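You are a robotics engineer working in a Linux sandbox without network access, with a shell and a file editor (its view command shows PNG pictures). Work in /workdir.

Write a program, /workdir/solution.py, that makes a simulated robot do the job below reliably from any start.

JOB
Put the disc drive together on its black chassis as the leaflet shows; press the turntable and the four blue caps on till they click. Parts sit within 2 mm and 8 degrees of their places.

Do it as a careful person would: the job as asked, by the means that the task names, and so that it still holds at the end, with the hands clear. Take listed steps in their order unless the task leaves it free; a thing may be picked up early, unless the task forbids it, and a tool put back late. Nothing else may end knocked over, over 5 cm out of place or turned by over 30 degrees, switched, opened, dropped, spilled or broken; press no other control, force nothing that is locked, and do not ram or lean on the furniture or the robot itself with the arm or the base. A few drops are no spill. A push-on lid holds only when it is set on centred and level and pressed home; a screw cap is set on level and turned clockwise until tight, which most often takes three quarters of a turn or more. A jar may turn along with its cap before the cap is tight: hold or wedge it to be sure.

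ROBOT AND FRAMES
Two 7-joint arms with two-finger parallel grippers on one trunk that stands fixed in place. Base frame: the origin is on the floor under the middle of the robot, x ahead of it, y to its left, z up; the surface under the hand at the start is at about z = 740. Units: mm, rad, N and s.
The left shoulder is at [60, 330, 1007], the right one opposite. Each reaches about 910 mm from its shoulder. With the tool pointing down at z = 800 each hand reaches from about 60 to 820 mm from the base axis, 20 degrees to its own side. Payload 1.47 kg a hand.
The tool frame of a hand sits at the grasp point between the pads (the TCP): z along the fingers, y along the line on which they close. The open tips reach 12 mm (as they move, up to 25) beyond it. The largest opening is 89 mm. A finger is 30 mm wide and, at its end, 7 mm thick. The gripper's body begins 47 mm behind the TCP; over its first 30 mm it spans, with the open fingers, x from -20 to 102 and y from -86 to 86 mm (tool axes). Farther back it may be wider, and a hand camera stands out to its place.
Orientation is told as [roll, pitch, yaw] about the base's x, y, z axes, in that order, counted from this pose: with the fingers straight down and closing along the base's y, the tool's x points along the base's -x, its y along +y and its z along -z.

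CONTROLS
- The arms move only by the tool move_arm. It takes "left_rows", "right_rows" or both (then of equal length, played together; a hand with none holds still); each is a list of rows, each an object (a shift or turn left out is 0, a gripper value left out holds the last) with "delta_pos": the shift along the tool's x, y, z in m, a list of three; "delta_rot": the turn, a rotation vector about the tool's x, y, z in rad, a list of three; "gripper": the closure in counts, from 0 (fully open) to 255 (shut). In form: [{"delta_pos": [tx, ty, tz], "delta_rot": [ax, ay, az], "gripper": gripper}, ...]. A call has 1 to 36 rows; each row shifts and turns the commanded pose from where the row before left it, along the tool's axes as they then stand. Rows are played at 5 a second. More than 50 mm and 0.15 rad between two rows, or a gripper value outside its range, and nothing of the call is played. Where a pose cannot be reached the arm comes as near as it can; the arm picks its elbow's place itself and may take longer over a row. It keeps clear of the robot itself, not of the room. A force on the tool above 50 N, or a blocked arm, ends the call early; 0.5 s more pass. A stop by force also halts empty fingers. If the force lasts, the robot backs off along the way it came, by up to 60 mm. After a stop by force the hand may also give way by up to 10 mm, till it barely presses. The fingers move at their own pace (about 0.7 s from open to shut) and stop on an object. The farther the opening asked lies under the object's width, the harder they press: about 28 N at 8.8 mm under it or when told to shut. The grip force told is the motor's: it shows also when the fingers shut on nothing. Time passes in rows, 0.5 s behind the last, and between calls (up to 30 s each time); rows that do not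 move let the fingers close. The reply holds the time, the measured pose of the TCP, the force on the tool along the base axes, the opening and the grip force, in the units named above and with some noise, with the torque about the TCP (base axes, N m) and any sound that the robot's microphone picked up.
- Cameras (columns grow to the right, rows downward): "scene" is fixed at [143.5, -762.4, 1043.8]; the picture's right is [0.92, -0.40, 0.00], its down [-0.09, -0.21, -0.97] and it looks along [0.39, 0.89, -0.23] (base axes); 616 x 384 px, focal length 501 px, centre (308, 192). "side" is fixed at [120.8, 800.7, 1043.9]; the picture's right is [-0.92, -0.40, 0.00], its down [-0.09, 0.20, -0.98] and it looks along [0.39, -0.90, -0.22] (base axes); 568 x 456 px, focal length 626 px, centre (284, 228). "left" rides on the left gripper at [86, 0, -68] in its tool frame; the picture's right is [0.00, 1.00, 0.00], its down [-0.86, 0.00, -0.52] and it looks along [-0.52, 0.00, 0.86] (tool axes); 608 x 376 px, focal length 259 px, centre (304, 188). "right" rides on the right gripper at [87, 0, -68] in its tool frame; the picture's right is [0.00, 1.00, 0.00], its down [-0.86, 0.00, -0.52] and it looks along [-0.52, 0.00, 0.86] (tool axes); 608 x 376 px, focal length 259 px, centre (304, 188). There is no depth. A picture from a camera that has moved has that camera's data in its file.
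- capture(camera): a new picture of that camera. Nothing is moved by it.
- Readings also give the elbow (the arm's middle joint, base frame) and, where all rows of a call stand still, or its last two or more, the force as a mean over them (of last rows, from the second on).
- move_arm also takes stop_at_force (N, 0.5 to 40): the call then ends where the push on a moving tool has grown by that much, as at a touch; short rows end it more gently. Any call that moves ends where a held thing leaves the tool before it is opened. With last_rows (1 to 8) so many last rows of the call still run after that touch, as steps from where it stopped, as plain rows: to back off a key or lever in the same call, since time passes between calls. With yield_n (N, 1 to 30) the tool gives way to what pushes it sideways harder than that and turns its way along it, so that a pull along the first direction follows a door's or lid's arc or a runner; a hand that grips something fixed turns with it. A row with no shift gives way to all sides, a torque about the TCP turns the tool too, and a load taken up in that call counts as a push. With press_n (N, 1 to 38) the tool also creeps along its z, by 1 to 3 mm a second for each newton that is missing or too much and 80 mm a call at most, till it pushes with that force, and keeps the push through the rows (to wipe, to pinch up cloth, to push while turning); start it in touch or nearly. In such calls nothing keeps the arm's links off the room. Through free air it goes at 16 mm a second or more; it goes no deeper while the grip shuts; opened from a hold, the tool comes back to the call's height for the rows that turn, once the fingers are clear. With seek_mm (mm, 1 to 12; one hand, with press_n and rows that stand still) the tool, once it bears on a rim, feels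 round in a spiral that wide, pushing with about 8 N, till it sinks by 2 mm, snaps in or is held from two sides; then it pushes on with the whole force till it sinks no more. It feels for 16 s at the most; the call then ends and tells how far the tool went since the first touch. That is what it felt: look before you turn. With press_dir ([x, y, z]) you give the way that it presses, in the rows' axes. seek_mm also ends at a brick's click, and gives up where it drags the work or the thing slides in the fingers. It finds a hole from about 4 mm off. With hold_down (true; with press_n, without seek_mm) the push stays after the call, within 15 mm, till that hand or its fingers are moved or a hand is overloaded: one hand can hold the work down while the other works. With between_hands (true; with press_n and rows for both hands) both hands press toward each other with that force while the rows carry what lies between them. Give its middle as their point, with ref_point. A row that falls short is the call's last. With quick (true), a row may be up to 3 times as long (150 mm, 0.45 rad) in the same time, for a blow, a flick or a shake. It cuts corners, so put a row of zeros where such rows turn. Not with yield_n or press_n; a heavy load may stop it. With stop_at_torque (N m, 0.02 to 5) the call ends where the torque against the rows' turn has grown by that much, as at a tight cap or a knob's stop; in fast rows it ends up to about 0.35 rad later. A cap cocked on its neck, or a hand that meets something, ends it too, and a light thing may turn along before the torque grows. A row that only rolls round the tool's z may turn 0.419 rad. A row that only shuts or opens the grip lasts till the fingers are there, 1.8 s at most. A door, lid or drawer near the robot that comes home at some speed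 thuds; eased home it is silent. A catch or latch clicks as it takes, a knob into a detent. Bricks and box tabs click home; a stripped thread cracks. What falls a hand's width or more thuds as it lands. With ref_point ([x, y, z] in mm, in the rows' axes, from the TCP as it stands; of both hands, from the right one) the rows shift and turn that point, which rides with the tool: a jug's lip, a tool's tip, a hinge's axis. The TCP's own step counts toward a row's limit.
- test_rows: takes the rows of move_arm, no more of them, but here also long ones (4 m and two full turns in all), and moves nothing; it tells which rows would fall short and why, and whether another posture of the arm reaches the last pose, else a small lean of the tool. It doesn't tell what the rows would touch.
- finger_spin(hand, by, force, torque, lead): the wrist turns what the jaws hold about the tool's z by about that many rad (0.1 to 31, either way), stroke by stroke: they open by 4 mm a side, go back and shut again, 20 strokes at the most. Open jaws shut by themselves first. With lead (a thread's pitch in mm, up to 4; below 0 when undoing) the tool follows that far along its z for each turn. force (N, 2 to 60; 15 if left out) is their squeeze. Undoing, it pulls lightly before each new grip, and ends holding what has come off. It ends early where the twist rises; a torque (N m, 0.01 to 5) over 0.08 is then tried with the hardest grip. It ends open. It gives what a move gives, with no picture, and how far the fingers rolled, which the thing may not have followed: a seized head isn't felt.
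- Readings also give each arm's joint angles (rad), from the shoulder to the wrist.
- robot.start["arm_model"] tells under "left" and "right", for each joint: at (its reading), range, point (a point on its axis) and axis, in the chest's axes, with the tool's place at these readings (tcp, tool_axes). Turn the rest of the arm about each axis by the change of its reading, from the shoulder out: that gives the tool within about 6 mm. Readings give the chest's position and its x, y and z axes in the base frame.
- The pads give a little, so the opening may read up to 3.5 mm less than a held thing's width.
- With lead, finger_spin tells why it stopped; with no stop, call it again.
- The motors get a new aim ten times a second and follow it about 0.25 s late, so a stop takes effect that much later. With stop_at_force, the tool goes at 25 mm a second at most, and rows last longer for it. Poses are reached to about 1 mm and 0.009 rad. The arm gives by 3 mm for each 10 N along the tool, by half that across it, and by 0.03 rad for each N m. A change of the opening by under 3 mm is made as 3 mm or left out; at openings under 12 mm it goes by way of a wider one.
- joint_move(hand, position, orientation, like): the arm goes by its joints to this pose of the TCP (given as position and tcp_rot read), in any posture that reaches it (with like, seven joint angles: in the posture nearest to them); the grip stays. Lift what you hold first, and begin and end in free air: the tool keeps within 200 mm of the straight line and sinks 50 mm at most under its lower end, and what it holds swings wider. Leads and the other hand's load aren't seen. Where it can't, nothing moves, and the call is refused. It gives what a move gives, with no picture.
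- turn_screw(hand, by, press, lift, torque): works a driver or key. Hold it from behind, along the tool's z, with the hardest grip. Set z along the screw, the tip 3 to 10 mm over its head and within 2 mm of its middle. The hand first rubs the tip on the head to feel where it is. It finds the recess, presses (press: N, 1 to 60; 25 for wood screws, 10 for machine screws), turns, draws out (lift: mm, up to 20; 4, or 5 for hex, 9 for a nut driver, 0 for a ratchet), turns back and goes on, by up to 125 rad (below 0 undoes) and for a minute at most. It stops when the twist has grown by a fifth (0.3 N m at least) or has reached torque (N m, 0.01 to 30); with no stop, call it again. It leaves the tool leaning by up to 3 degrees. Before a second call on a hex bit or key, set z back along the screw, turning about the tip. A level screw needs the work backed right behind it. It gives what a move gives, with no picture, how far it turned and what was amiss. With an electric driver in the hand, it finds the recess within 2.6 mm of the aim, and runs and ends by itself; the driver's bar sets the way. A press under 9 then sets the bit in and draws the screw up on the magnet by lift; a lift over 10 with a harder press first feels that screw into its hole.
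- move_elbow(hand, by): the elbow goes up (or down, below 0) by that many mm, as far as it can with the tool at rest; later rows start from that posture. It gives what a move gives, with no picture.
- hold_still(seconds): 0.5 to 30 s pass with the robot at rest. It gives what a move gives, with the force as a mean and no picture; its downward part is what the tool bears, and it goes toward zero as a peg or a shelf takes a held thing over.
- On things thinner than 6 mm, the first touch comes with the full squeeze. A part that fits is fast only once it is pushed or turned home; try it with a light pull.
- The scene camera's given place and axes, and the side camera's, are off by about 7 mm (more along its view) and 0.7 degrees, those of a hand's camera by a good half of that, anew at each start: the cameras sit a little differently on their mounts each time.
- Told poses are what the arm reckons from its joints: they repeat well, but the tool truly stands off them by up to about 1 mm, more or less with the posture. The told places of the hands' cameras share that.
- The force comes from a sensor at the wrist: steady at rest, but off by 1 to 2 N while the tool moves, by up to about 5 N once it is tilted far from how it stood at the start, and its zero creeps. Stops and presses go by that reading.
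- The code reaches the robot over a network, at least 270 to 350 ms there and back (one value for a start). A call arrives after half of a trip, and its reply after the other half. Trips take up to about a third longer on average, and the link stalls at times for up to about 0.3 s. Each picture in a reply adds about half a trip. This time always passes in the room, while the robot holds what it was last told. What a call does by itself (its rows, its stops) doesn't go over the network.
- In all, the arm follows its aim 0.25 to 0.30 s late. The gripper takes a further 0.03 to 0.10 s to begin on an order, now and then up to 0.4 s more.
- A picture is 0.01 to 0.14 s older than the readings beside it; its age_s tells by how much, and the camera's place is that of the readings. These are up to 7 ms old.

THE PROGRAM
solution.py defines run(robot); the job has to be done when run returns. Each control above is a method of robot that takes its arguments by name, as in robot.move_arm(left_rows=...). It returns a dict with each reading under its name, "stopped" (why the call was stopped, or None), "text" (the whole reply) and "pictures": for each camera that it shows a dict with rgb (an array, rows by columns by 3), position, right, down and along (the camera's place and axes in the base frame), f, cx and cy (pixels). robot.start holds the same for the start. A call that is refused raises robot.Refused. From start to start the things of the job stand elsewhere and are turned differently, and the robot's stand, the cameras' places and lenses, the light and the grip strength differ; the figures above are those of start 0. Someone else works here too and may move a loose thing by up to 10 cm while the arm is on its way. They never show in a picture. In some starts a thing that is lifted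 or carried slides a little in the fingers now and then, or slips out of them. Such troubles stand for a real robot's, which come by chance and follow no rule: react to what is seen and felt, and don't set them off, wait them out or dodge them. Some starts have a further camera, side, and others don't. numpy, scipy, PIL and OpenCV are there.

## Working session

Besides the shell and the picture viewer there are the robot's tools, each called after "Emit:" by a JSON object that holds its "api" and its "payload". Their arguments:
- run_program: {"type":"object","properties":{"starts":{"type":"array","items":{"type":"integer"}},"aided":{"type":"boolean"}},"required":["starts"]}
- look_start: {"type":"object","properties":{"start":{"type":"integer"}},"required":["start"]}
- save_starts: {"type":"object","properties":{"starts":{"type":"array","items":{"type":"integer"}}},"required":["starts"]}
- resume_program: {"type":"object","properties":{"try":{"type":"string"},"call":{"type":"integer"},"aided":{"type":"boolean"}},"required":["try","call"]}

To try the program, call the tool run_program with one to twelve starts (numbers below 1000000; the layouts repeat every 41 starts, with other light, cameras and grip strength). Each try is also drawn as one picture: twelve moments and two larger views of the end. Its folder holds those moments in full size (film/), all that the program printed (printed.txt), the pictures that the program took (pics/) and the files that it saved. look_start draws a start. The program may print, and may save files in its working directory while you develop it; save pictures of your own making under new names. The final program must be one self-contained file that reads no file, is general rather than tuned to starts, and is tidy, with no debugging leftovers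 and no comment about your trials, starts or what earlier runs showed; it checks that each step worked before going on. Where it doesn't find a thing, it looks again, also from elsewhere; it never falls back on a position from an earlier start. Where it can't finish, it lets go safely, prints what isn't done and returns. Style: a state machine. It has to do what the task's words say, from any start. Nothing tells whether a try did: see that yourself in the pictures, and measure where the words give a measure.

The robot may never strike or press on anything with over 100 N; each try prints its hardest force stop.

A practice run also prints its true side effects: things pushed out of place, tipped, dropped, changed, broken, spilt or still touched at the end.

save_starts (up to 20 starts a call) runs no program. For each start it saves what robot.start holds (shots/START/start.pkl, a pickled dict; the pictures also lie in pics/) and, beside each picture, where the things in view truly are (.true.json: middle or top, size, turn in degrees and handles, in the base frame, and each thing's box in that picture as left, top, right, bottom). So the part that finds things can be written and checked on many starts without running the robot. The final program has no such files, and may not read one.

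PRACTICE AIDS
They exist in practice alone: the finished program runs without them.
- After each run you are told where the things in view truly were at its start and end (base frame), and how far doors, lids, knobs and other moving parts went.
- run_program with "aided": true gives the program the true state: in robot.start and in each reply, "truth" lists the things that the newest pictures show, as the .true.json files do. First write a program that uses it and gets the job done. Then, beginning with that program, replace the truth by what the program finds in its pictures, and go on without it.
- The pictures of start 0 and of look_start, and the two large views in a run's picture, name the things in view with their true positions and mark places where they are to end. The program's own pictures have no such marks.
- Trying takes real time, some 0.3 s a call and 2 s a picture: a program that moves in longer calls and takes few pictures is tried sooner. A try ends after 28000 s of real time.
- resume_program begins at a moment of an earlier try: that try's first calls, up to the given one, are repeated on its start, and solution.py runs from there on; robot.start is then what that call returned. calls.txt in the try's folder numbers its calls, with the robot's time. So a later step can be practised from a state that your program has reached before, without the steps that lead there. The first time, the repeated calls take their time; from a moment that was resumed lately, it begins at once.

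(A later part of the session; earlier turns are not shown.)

```bash
cd /workdir; ls; ls dev src; wc -l src/*; tail -50 /tmp/fake11/trace.txt | cut -c1-220
```

```text
dev
pics
runs
shots
solution.py
src
start0
trace.txt
dev:
a1.py
a2.py
a3.py
boards.pkl
build.py
ed.py
fake.py
h1.py
h2.py
hooks.py
lib.py
m1.py
m10.py
m11.py
m12.py
m13.py
m14.py
m15.py
m16.py
m17.py
m18.py
m2.py
m3.py
m4.py
m5.py
m6.py
m7.py
m8.py
m9.py
meas.py
mont.py
ortho.py
p1.py
s1.py
s2.py
s3.py
s4.py
tr.sh
v1.py
v2.py
v3.py
v4.py
v5.py
x0.py
x_truth.py

src:
a_head.py
b_shapes.py
c_models.py
d_vision.py
e_find.py
f_bench.py
g_arm.py
h_plan.py
i_job.py
  104 src/a_head.py
  132 src/b_shapes.py
  115 src/c_models.py
  214 src/d_vision.py
  183 src/e_find.py
  175 src/f_bench.py
  161 src/g_arm.py
  137 src/h_plan.py
  348 src/i_job.py
 1569 total
    like 0.97
    down left [-0.  -0.   2.3] stop
examine[damper] t299 #69
  confirmed damper [-0. -0.  0.] e0.73 p0.86 TRUE damper d[-0.   0.1 -1.6] tilt 0
examine[damper] t306 #72
  rec damper True [630.9 -83.  754. ] tilt 0 e0.59 p0.76 TRUE damper d[ 0.1 -0.   0.2] tilt 0
  plan right SEAT cost 1.1 w15 lean -0 world lean -0 at [-12.   0.  28.]
pick[damper] t316 #75
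    pre 0.86 [-0.7 -1.2 -0. ]
insert[damper] t327 #77
    like 0.98
    down left [ 0.   0.  24.7] stop
    like 0.98
    down left [-0.  -0.   1.7] stop
examine[damper] t345 #79
  confirmed damper [0.  0.1 0.3] e0.72 p0.86 TRUE damper d[ 0.1 -0.  -1.6] tilt 0
examine[deck] t352 #82
  rec deck True [514.9 208.  766.4] tilt 5 e0.49 p0.81 TRUE deck d[ 0.1 -0.  -1.4] tilt 5
  plan left SEAT cost 0.2 w4 lean -0 world lean -5 at [ 0.  45.  30.7]
pick[deck] t365 #85
    pre 0.68 [-0.1  0.3 -0.2]
insert[deck] t375 #87
    like 0.98
    down left [-0.   0.   3.5] stop
examine[deck] t387 #88
  rec deck True [530.9 -50.  775.5] tilt 0 e0.51 p0.60 TRUE deck d[ 0.1 -0.  -1.5] tilt 0
  sits True [-0.  -0.   0.1] tilt 0.0 yaw 0.1
examine[spindle motor] t394 #91
  rec spindle motor True [ 658.6 -161.1  752.3] tilt 0 e0.61 p0.88 TRUE spindle motor d[ 0.4  0.1 -0.5] tilt 0
  plan right SEAT cost 2.9 w24 lean -0 world lean 0 at [12.   0.  33.9]
pick[spindle motor] t407 #94
    pre 0.81 [ 1.1  0.4 -0. ]
insert[spindle motor] t422 #96
**drop
    mv r t423  at [566.6 -36.7 834. ] miss [ 26.  -29.8  15.1] F [0. 0. 0.] w 23.6 the held thing left the tool 
!! Trying again: the held thing left the tool.
recover[spindle motor] t423 #96
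survey[spindle motor] t427 #96
  stock 11 + 5 chassis [530.8 -50.  749.5]
    odd ['spindle motor', 'turntable', 'large gear'] [317.2 280.  754.9] TRUE turntable d[ 197.8 -216.    -1. ] tilt 0
    odd ['spindle motor', 'turntable', 'large gear'] [329.8 269.7 761.3] TRUE turntable d[ 185.2 -205.7   -7.4] tilt 0
    odd ['turntable', 'spindle motor', 'large gear'] [ 330.5 -264.2  755.3] TRUE sled d[ 0.4 71.2 -2.1] tilt 14
    missed spindle motor [551.3 -46.7 785.7] 0
    missed large gear [ 330.8 -351.   752.2] 38
  cpu 146
examine[spindle motor] t471 #108
  rec spindle motor False [317.2 280.  754.9] tilt 68 e0.07 p-0.14 TRUE turntable d[ 197.8 -216.    -1. ] tilt 0
!! Trying again: the spindle motor is not where it was.
recover[spindle motor] t480 #111
survey[spindle motor] t485 #111
```

```bash
cd /workdir; cat src/a_head* src/b_shapes* src/c_models* src/d_vision*
```

```text
"""Assembles the disc drive: a state machine over model-based hand-camera vision and guarded moves.

Lengths are in mm, angles in rad, forces in N. Poses are 4 x 4 matrices in the base frame.
"""
import itertools
from contextlib import suppress
from dataclasses import dataclass
from functools import cache

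import cv2
import numpy as np
from scipy import ndimage
from scipy.spatial.transform import Rotation


class Mishap(Exception):
    """A step did not work out."""


def require(condition, complaint):
    if not condition:
        raise Mishap(complaint)


# ---------------------------------------------------------------- poses

X, Y, Z = np.eye(3)


def unit(v):
    return v / np.maximum(np.linalg.norm(v, axis=-1, keepdims=True), 1e-9)


def turn(vector):
    return Rotation.from_rotvec(vector).as_matrix()


def turn_vector(matrix):
    return Rotation.from_matrix(matrix).as_rotvec()


def pose(place=(0, 0, 0), axes=np.eye(3)):
    matrix = np.eye(4)
    matrix[:3, :3], matrix[:3, 3] = axes, place
    return matrix


def inverse(frame):
    return pose(-frame[:3, :3].T @ frame[:3, 3], frame[:3, :3].T)


def apply(frame, points):
    return np.asarray(points, float) @ frame[:3, :3].T + frame[:3, 3]


def shifted(frame, by):
    return pose(frame[:3, 3] + by, frame[:3, :3])


def nudged(frame, step):
    """The frame shifted by step[:3] and turned about its origin by step[3:], along the outer axes."""
    return pose(frame[:3, 3] + step[:3], turn(step[3:]) @ frame[:3, :3])


def difference(frame, origin):
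    """The step that nudges origin onto frame."""
    return np.r_[frame[:3, 3] - origin[:3, 3], turn_vector(frame[:3, :3] @ origin[:3, :3].T)]


def spun(frame, angle):
    """The frame turned about its own z."""
    return frame @ pose(axes=turn(Z * angle))


def tilt_of(frame):
    return np.arccos(np.clip(frame[..., 2, 2], -1, 1))


def heading(angle):
    return np.array([np.cos(angle), np.sin(angle), 0.0])


def bearing(vector):
    return np.arctan2(vector[..., 1], vector[..., 0])


def wrap(angle, period=2 * np.pi):
    return (angle + period / 2) % period - period / 2


def angle_between(a, b):
    return np.arccos(np.clip(unit(a) @ unit(b), -1, 1))


def tipped_to(axis):
    """The least turn that takes the vertical to this axis."""
    normal = np.cross(Z, axis)
    return turn((unit(normal) if np.linalg.norm(normal) > 1e-6 else X) * angle_between(Z, axis))


def tool_axes(yaw, lean=0.0):
    """Fingers down, turned by yaw; a lean above 0 points them away from the camera's side."""
    return turn(Z * yaw) @ turn(-Y * lean) @ np.diag([-1.0, 1.0, -1.0])

# ---------------------------------------------------------------- shapes

SPACING = 1.6
SKIN = 0.12


def along_line(start, end):
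    """Evenly spread points on a line, and its direction at each."""
    start, end = np.array(start, float), np.array(end, float)
    count = int(np.clip(np.linalg.norm(end - start) / SPACING, 1, 40))
    share = (np.arange(count)[:, None] + 0.5) / count
    return start + share * (end - start), np.tile(unit(end - start), (count, 1))


def joined(pieces):
    return tuple(np.concatenate(column) for column in zip(*pieces))


def lattice(*values):
    return np.stack(np.meshgrid(*values, indexing="ij"), -1).reshape(-1, len(values)).astype(float)


def slab(start, ray, low, high):
    """Where rays enter and leave the space between two bounds, as shares of their length."""
    ray = np.where(np.abs(ray) < 1e-9, 1e-9, ray)
    a, b = (low - start) / ray, (high - start) / ray
    return np.minimum(a, b), np.maximum(a, b)


class Marks:
    """Edges without a solid behind them: holes, grooves and printed lines."""

    def __init__(self, *curves):
        self.lines = joined(curves)
        self.low, self.high = self.lines[0].min(0), self.lines[0].max(0)

    def edges(self, eye):
        return self.lines


def circle(radius, height, at=(0, 0)):
    angles = np.linspace(0, 2 * np.pi, int(np.clip(radius * 6, 12, 48)), endpoint=False)
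    outward = np.stack([np.cos(angles), np.sin(angles), 0 * angles], 1)
    return (*at, height) + radius * outward, np.cross(Z, outward)


class Cylinder:
    def __init__(self, radius, bottom, top, paint=(), at=(0, 0)):
        self.radius, self.paint, self.at = radius, paint, np.array([*at, 0.0])
        self.low, self.high = self.at + (-radius, -radius, bottom), self.at + (radius, radius, top)
        self.rims = [circle(radius, bottom, at), circle(radius, top, at)]

    def edges(self, eye):
        offset = (eye - self.at)[:2]
        if np.linalg.norm(offset) < 1.3 * self.radius:
            return joined(self.rims)
        spread = np.arccos(self.radius / np.linalg.norm(offset))
        feet = [self.at + self.radius * heading(bearing(offset) + side * spread) for side in (-1, 1)]
        return joined(self.rims + [along_line(foot + Z * self.low[2], foot + Z * self.high[2]) for foot in feet])

    def entry(self, eye, points):
        """The share of the way from the eye to each point at which the solid begins (inf: missed)."""
        start, ray = eye - self.at, points - eye
        first, last = slab(start[2], ray[:, 2], self.low[2] + SKIN, self.high[2] - SKIN)
        a = np.maximum((ray[:, :2] ** 2).sum(1), 1e-9)
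        b = ray[:, :2] @ start[:2]
        square = b * b - a * (start[:2] @ start[:2] - (self.radius - SKIN) ** 2)
        root = np.sqrt(np.maximum(square, 0))
        first, last = np.maximum(first, (-b - root) / a), np.minimum(last, (-b + root) / a)
        return np.where((square > 0) & (first < last) & (last > 0), first, np.inf)


class Box:
    def __init__(self, length, width, bottom, top, paint=(), at=(0, 0)):
        self.low = np.array([at[0] - length / 2, at[1] - width / 2, bottom], float)
        self.high = np.array([at[0] + length / 2, at[1] + width / 2, top], float)
        self.paint = paint
        corners = lattice(*zip(self.low, self.high))
        self.lines = joined([along_line(corners[i], corners[i | bit])
                             for bit in (1, 2, 4) for i in range(8) if not i & bit])

    def edges(self, eye):
        return self.lines

    def entry(self, eye, points):
        first, last = slab(eye, points - eye, self.low + SKIN, self.high - SKIN)
        first, last = first.max(1), last.min(1)
        return np.where((first < last) & (last > 0), first, np.inf)


class Placed:
    """A shape as one piece of a larger one."""

    def __init__(self, shape, frame):
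        self.shape, self.frame, self.into = shape, frame, inverse(frame)
        self.low, self.high = apply(frame, shape.hull).min(0), apply(frame, shape.hull).max(0)

    def edges(self, eye):
        points, directions = self.shape.edges(apply(self.into, eye))
        return apply(self.frame, points), directions @ self.frame[:3, :3].T

    def entry(self, eye, points):
        return self.shape.entries(apply(self.into, eye), apply(self.into, points)).min(0)


class Shape:
    """A thing built of upright cylinders, boxes and marks, in its own frame."""

    def __init__(self, *pieces):
        self.pieces = pieces
        self.solids = [piece for piece in pieces if not isinstance(piece, Marks)]
        self.low = np.min([piece.low for piece in pieces], 0)
        self.high = np.max([piece.high for piece in pieces], 0)
        self.middle = (self.low + self.high) / 2
        self.hull = joined([piece.edges(Z * 1e3) for piece in pieces])[0]

    def entries(self, eye, points):
        return np.array([solid.entry(eye, points) for solid in self.solids]).reshape(len(self.solids), len(points))

    def hides(self, eye, points):
        first, last = slab(eye, points - eye, self.low, self.high)
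        hidden = first.max(1) < last.min(1)
        if hidden.any():
            hidden[hidden] = (self.entries(eye, points[hidden]) < 1).any(0)
        return hidden

    def edges(self, eye):
        """The points of the edges and outlines that the eye sees, and their directions."""
        points, directions = joined([piece.edges(eye) for piece in self.pieces])
        seen = ~self.hides(eye, points)
        return points[seen], directions[seen]

# ---------------------------------------------------------------- the gripper and the kit

GREEN, WOOD, ORANGE, GOLD, BLUE, RED, LIGHT, DARK = range(8)
GREY = (LIGHT, DARK)
TABLE = 740.0
WIDEST, RELEASE = 88.8, 6.0


def tip_reach(opening):
    """How far the fingertips stand beyond the TCP."""
    return np.sqrt(55 ** 2 - (opening / 2 - 9.4) ** 2) - 30


def gripper_outline(opening):
    """Boxes that cover the fingers and their links in the hand camera's picture."""
    tip, half = tip_reach(opening), opening / 2
    boxes = ((31, -0.1, 8.3, 0, 60), (26, 3, 10, 14, 60), (38, 3, 24, 37, 80))
    return Shape(*[Box(length, thickness, tip - far, tip - near, at=(0, side * (half + inner + thickness / 2)))
                   for side in (-1, 1) for length, inner, thickness, near, far in boxes])


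def gripper_points(width):
    """Points on the gripper, from gripping this width to letting it go; those farther up have room to spare."""
    tip, half = tip_reach(width), width / 2
    across = half + np.array([0.5, 4, 7, 7 + RELEASE / 2])
    points = np.vstack([lattice(np.linspace(-15, 15, 11), across, [tip]),
                        lattice((-15, 15), across[::3], tip - np.arange(4, 37, 4)),
                        lattice((-12, 0, 12), [half + 15], [tip - 16]),
                        lattice((-20, 0, 20), [half + 24], [tip - 36]),
                        lattice((-22, 22), (0, 30, half + 50), [-42]),
                        lattice((-42, 42), (0, 30, 60), (-62, -100)),
                        lattice((68, 90, 110), (0, 22), (-44, -70, -95)),
                        lattice([-66], (0, 28), (-102, -135, -168)),
                        lattice((-52, 0, 52), (0, 52), (-190, -240, -290))])
    return np.vstack([points, points * (1, -1, 1)])


FINGER_LINES = (((15, 47.5, 10.2), (15, 51.3, 10.2)), ((15, 52.2, 10), (15, 52.2, -2)),
                ((12, 45, 10.9), (-12, 45, 10.9)), ((-15, 44.8, 6), (-15, 44.8, -23)))
OPEN_FINGERS = Shape(Marks(*[along_line(*np.multiply(ends, (1, side, 1))) for side in (-1, 1) for ends in FINGER_LINES]))

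POSTS = [(55, 41), (-55, 41), (-55, -41), (55, -41)]
BIG_RING, SMALL_RING, SLED_BED = (-33, 4), (-27.5, -30.8), (22, 4)
SMALL_PIN, LARGE_PIN = (-10.45, -33.15), (12.05, -29.15)

BOARD = Shape(Box(700, 310, -8, 0), *[Box(10, 70, -1, 7, at=(x, 50)) for x in (-176, -254)],
              Cylinder(5.5, -1, 2, at=(338, 143)))
LEAFLET = Shape(Box(460, 320, -3, 3, at=(0, 160)))
LEAFLET_SLOPE = np.radians(61)
CHASSIS = Shape(Box(156, 126, 0, 4, GREY),
                *[Box(156, 3, 0, 11, GREY, (0, y)) for y in (-61.5, 61.5)],
                *[Box(3, 126, 0, 11, GREY, (x, 0)) for x in (-76.5, 76.5)],
                *[Cylinder(2, 3, 26, at=at) for at in POSTS])
DECK = Shape(Box(128, 98, 1.2, 1.5, GREY), Box(40, 4, 1, 17, at=(0, 45)),
             Cylinder(14.1, 1, 7.5, at=BIG_RING), Cylinder(9.9, 1, 7.4, at=SMALL_RING),
             *[Cylinder(radius, 1, top, at=at) for at in (SMALL_PIN, LARGE_PIN) for radius, top in ((4, 9), (1.4, 19))],
             *[Box(4, 7, 1, 11, (DARK,), (x, y)) for x in (-5, 49) for y in (-8, 16)],
             *[Box(52, 2.4, 7.8, 9.6, at=(22, y)) for y in (-8, 16)],
             Marks(circle(12.7, 7.5, BIG_RING), circle(8.7, 7.4, SMALL_RING), *[circle(2.5, 1.5, at) for at in POSTS]))
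DAMPER = Shape(Cylinder(7.5, 0, 3.5, (ORANGE,)), Cylinder(6, 3, 9, (ORANGE,)), Cylinder(7.5, 8.5, 12.3, (ORANGE,)),
               Marks(circle(2.1, 0), circle(2.1, 12.3)))
SPINDLE_MOTOR = Shape(Cylinder(11.8, 0, 15.2, (*GREY, GREEN, WOOD)), Cylinder(4, 14, 16.5, (GOLD, WOOD)), Cylinder(1.4, 15, 24.5))
FEED_MOTOR = Shape(Cylinder(7.9, 0, 7.6, (GOLD, ORANGE)), Cylinder(7.4, 7, 18.8, (GOLD, ORANGE)))
SLED = Shape(Box(26, 36, 4.7, 16.8, (GOLD,)), *[Box(26, 4, 0, 5, (GOLD,), (0, y)) for y in (-16, 16)],
             Cylinder(5, 16, 17.5, (BLUE, *GREY)))
SMALL_GEAR = Shape(Cylinder(8.4, 0, 5.6, (RED,)), Cylinder(6, 5.6, 13.5, (RED,)), Marks(circle(1.6, 0), circle(1.6, 13.5)))
LARGE_GEAR = Shape(Cylinder(12, 0, 5.8, (LIGHT,)), Cylinder(6, 5.8, 13.6, (LIGHT,)), Marks(circle(1.6, 0), circle(1.6, 13.6)))
TURNTABLE = Shape(Cylinder(14.7, 0, 5.8, GREY), Cylinder(7.3, 5.8, 11.8, (DARK,)), Marks(circle(10.4, 5.8), circle(1.6, 0)))
CAP = Shape(Cylinder(7, 0, 13, (BLUE,)), Marks(circle(2.3, 0), circle(7, 10.5)))


@dataclass(eq=False)
class Kind:
    """A kind of part. A hold is (yaw of the fingers, width, lowest and highest height to grip, length to grip)."""
    name: str
    shape: Shape
    tints: tuple
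    holds: tuple
    sides: int = 0
    handle: tuple = (0, 0)
    reversible: bool = False


DAMPERS = Kind("damper", DAMPER, (ORANGE, RED), ((0, 15, 0, 12, 0),), reversible=True)
DECKS = Kind("deck", DECK, GREY, ((0, 4, 1.5, 17, 40), (np.pi / 2, 40, 1.5, 17, 4)), sides=1, handle=(0, 45))
SPINDLE_MOTORS = Kind("spindle motor", SPINDLE_MOTOR, GREY, ((0, 24, 0, 15, 0),))
FEED_MOTORS = Kind("feed motor", FEED_MOTOR, (GOLD, ORANGE), ((0, 16, 0, 19, 0),))
SLEDS = Kind("sled", SLED, (GOLD,), ((np.pi / 2, 26, 0, 16, 36), (0, 36, 0, 16, 26)), sides=2)
SMALL_GEARS = Kind("small gear", SMALL_GEAR, (RED,), ((0, 12, 5.5, 13.5, 0), (0, 17.5, 0, 5.5, 0)))
LARGE_GEARS = Kind("large gear", LARGE_GEAR, GREY, ((0, 12, 5.5, 13.5, 0), (0, 24.5, 0, 5.5, 0)))
TURNTABLES = Kind("turntable", TURNTABLE, GREY, ((0, 15, 5.8, 11.7, 0), (0, 30, 0, 5.8, 0)))
CAPS = Kind("cap", CAP, (BLUE,), ((0, 14, 0, 13, 0),))
SMALL_KINDS = (DAMPERS, SPINDLE_MOTORS, FEED_MOTORS, SLEDS, SMALL_GEARS, LARGE_GEARS, TURNTABLES, CAPS)


@dataclass(eq=False)
class Seat:
    """Where a part belongs: its place on a base, and how far above that it first meets what guides it."""
    kind: Kind
    base: Shape
    place: tuple
    mouth: float
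    clicks: bool = False


SEATS = [*[Seat(DAMPERS, CHASSIS, (*at, 4), 23) for at in POSTS],
         Seat(DECKS, CHASSIS, (0, 0, 16), 11),
         Seat(SPINDLE_MOTORS, DECK, (*BIG_RING, 1.5), 6),
         Seat(FEED_MOTORS, DECK, (*SMALL_RING, 1.5), 6),
         Seat(SLEDS, DECK, (*SLED_BED, 3.2), 7),
         Seat(SMALL_GEARS, DECK, (*SMALL_PIN, 8.2), 11.5),
         Seat(LARGE_GEARS, DECK, (*LARGE_PIN, 8.2), 11.5),
         Seat(TURNTABLES, SPINDLE_MOTOR, (0, 0, 16.5), 8.5, clicks=True),
         *[Seat(CAPS, CHASSIS, (*at, 17.5), 9.5, clicks=True) for at in POSTS]]

# ---------------------------------------------------------------- pictures and edge fitting

CAMERA_AXES = np.array([[0, 1, 0], [-0.856, 0, -0.517], [-0.517, 0, 0.856]]).T
MOUNT = pose((86.5, 0, -68), Rotation.from_matrix(CAMERA_AXES).as_matrix())
BOARD_COLOUR = np.array([89.0, 128.0, 96.0])
FAINT = 10.0


def chroma(rgb):
    logs = np.log(np.asarray(rgb, np.float32) + 6)
    return logs[..., 0] - logs[..., 1], logs[..., 2] - logs[..., 1]


def board_colour(picture):
    """How the green board looks to this camera."""
    rgb = np.asarray(picture["rgb"], np.float32)
    red, blue = chroma(rgb)
    green = (red < -0.2) & (blue < -0.05) & (rgb[..., 1] > 35)
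    return np.median(rgb[green], 0) if green.mean() > 0.01 else BOARD_COLOUR


def tints_of(rgb):
    """The colour class of each pixel of a picture that is balanced on the board."""
    red, blue = chroma(rgb)
    return np.select([(blue > 0.2) & (red < -0.05), (red > 0.4) & (red + blue > 0.15), (blue < -0.55) & (red > 0.33),
                      blue < -0.55, (red < -0.17) & (blue < -0.1), (red > 0.04) & (blue < -0.17), rgb[..., 1] > 88],
                     [BLUE, RED, ORANGE, GOLD, GREEN, WOOD, LIGHT], DARK).astype(np.uint8)


def camera_axes(picture):
    return Rotation.from_matrix(np.array([picture["right"], picture["down"], picture["along"]]).T).as_matrix()


class View:
    """A picture with the pose of its camera: a mount on the tool, or without an opening, in the room."""

    def __init__(self, picture, balance, tool, mount=np.eye(4), opening=None):
        self.tool, self.mount, self.opening = tool, mount, opening
        self.fingers = [] if opening is None else [(gripper_outline(opening), tool)]
        self.focal = picture["f"]
        self.middle = np.array([picture["cx"], picture["cy"]]) - 0.5
        self.rgb = cv2.GaussianBlur(np.asarray(picture["rgb"], np.float32), (0, 0), 0.6)
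        self.rgb *= np.float32(BOARD_COLOUR / balance)
        self.size = np.array(self.rgb.shape[1::-1])
        self.tints = tints_of(self.rgb)
        across, down = (cv2.Sobel(self.rgb, cv2.CV_32F, *d, scale=1 / 8) for d in ((1, 0), (0, 1)))
        self.tensor = [(a * b).sum(2) for a, b in ((across, across), (across, down), (down, down))]

    @property
    def camera(self):
        return self.tool @ self.mount

    @property
    def eye(self):
        return self.camera[:3, 3]

    def project(self, points):
        local = apply(inverse(self.camera), points)
        return self.focal * local[..., :2] / np.maximum(local[..., 2:], 1.0) + self.middle

    def rays(self, pixels):
        flat = (np.asarray(pixels, float) - self.middle) / self.focal
        return np.concatenate([flat, np.ones_like(flat[..., :1])], -1) @ self.camera[:3, :3].T

    def frames(self, points, border=3):
        pixels = self.project(points)
        return ((pixels > border) & (pixels < self.size - 1 - border)).all(-1)

    def shows(self, points, blockers=()):
        """Which points lie in the picture with neither the fingers nor a blocker in front of them."""
        seen = self.frames(points)
        for shape, frame in (*self.fingers, *blockers):
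            into = inverse(frame)
            seen[seen] = ~shape.hides(apply(into, self.eye), apply(into, points[seen]))
        return seen

    def colours_at(self, pixels):
        pixels = np.float32(pixels)
        return cv2.remap(self.rgb, pixels[..., 0], pixels[..., 1], cv2.INTER_CUBIC, borderMode=cv2.BORDER_REPLICATE)

    def tints_at(self, points):
        columns, rows = np.clip(np.rint(self.project(points)), 0, self.size - 1).astype(int).T
        return self.tints[rows, columns]


def showing(views, point, count=4):
    """The views that show the point best."""
    return sorted((view for view in views if view.shows(point[None])[0]),
                  key=lambda view: np.linalg.norm(view.eye - point) + 0.3 * np.linalg.norm(view.project(point) - view.middle))[:count]


class Outline:
    """Where a shape's edges fall in a view, and how they move when the shape does."""

    def __init__(self, view, shape, frame, blockers=(), own=False):
        self.view = view
        points, directions = shape.edges(apply(inverse(frame), view.eye))
        points, directions = apply(frame, points), directions @ frame[:3, :3].T
        tangents = view.project(points + 0.1 * directions) - view.project(points)
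        keep = view.frames(points) if own else view.shows(points, blockers)
        keep &= np.linalg.norm(tangents, axis=1) > 0.01
        self.points = points[keep]
        self.pixels = view.project(self.points)
        self.tangents = unit(tangents[keep])
        self.normals = self.tangents[:, ::-1] * [-1, 1]
        self.flow = np.stack([view.project(self.points + 0.01 * axis) - self.pixels for axis in np.eye(3)], 2) * 100
        self.push = np.einsum("ni,nij->nj", self.normals, self.flow)

    def __len__(self):
        return len(self.points)

    def slopes(self, pivot):
        """Pixels across each edge for a shift along, and a turn about, each axis through the pivot."""
        return np.hstack([self.push, np.cross(self.points - pivot, self.push)])

    def support(self, shifts):
        """For each shift of the shape, the summed evidence (0 to 1 a point) of edges that run its way."""
        if not len(self):
            return np.zeros(len(shifts))
        columns, rows = (np.float32(self.pixels[:, i] + shifts @ self.flow[:, i].T) for i in range(2))
        xx, xy, yy = (cv2.remap(image, columns, rows, cv2.INTER_LINEAR) for image in self.view.tensor)
        a, b = np.float32(self.normals.T)
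        across = np.maximum(xx * (a * a) + xy * (2 * a * b) + yy * (b * b), 0)
        strength = np.maximum(np.sqrt(across) - np.sqrt(np.abs(xx + yy - across)), 0)
        return (strength / (strength + FAINT)).sum(1)

    def gaps(self, reach, view=None):
        """The distance in pixels to the best edge within reach across each point, and its weight."""
        if not len(self):
            return np.zeros(0), np.zeros(0)
        view = view or self.view
        steps = np.arange(-reach - 0.75, reach + 0.76, 0.25)
        line = self.pixels[:, None] + steps[:, None] * self.normals[:, None]
        colours = sum(view.colours_at(line + side * self.tangents[:, None]) for side in (-1, 0, 1)) / 3
        slope, steps = np.linalg.norm(colours[:, 4:] - colours[:, :-4], axis=2), steps[3:-3]
        before, at, after = slope[:, :-2], slope[:, 1:-1], slope[:, 2:]
        strength = (at > before) * (at >= after) * at / (at + 1.5 * FAINT)
        best = np.arange(len(self)), (strength * np.exp(-(steps / reach) ** 2)).argmax(1)
        bend = np.minimum(before[best] - 2 * at[best] + after[best], -1e-6)
        gaps = steps[best[1]] + 0.25 * np.clip(0.5 * (before[best] - after[best]) / bend, -1, 1)
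        return gaps, np.where(strength[best] > 0.15, strength[best], 0)

    def likeness(self, view):
        """The share of these edges that a later view of the same camera shows at the same pixels."""
        (gaps, weights), (new_gaps, new_weights) = self.gaps(4), self.gaps(4, view)
        return np.average(np.r_[np.abs(gaps - new_gaps) < 0.8, 1], weights=np.r_[weights * new_weights, 0.1])


def robust_step(slopes, gaps, weights, reach, pull, spread):
    """The step that closes the gaps, outliers aside, and lies within about spread of pull."""
    step = np.zeros(len(spread))
    for _ in range(6):
        weighted = slopes.T * weights / (1 + ((gaps - slopes @ step) / (0.35 * reach)) ** 2)
        step = np.linalg.solve(weighted @ slopes + np.diag(spread ** -2.0), weighted @ gaps + pull / spread ** 2)
    return step


def slide(shape, frame, views, span, blockers=(), depth=0.0):
    """The frame shifted, by up to span sideways and depth in height, to where its edges fit best."""
    sideways = np.linspace(-span, span, 2 * int(min(span / 0.75, 14)) + 1)
    heights = np.linspace(-depth, depth, 2 * int(min(depth / 1.3, 4)) + 1)
    shifts = lattice(sideways, sideways, heights)
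    support = sum(Outline(view, shape, frame, blockers).support(shifts) for view in views)
    return shifted(frame, shifts[np.argmax(support)])


def refine(shape, frame, views, spread, blockers=(), prior=None, axes=np.eye(3), reaches=(2.5, 1.8, 1.3, 1.0)):
    """The frame that fits the edges best. spread is the doubt of the prior along and about the axes.
    Outlines may look a little swollen or shrunk, which says nothing about distance."""
    prior, basis = frame if prior is None else prior, np.kron(np.eye(2), axes)
    spread = np.r_[spread, 0.3 / np.linalg.norm(shape.high - shape.low)]
    for reach in reaches:
        outlines = [Outline(view, shape, frame, blockers) for view in views]
        middle = apply(frame, shape.middle)
        slopes = np.vstack([np.c_[o.slopes(middle) @ basis, (o.push * (o.points - middle)).sum(1)] for o in outlines])
        gaps, weights = joined([o.gaps(reach) for o in outlines])
        centre = pose(shape.middle)
        pull = difference(prior @ centre, frame @ centre) @ basis
        step = robust_step(slopes, gaps, weights, reach, np.r_[pull, 0], spread)
        frame = nudged(frame @ centre, basis @ step[:6]) @ inverse(centre)
    return frame


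def edge_evidence(shape, frame, views, blockers=()):
    """The summed evidence for the points of the shape's visible edges, and their number."""
    outlines = [Outline(view, shape, frame, blockers) for view in views]
    return sum(o.support(np.zeros((1, 3)))[0] for o in outlines), sum(map(len, outlines))


def edge_score(shape, frame, views, blockers=()):
    evidence, count = edge_evidence(shape, frame, views, blockers)
    return evidence / (count + 5)


def paint_score(kind, frame, views, blockers=()):
    """How well the colours in and around the part's outline agree with its paints, -1 to 1."""
    shape, into = kind.shape, inverse(frame)
    worth = np.array([[(tint in solid.paint) * 2 - 1 if solid.paint else 0 for tint in range(8)] for solid in shape.solids])
    agreed, counted = 0, 10
    for view in views:
        outline = view.project(apply(frame, shape.hull))
        low, high = np.maximum(outline.min(0) - 4, 0), np.minimum(outline.max(0) + 4, view.size - 1)
        step = max((high - low).max() / 24, 1)
        pixels = lattice(np.arange(low[0], high[0], step), np.arange(low[1], high[1], step))
        points = view.eye + unit(view.rays(pixels)) * np.linalg.norm(apply(frame, shape.middle) - view.eye)
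        entries = shape.entries(apply(into, view.eye), apply(into, points))
        inside = np.isfinite(entries.min(0))
        points[inside] = view.eye + (points[inside] - view.eye) * entries.min(0)[inside, None]
        tints = view.tints_at(points)
        marks = np.where(inside, worth[entries.argmin(0), tints], -1 * np.isin(tints, kind.tints))
        marks = marks[view.shows(points, blockers)]
        agreed, counted = agreed + marks.sum(), counted + np.abs(marks).sum()
    return agreed / counted
```

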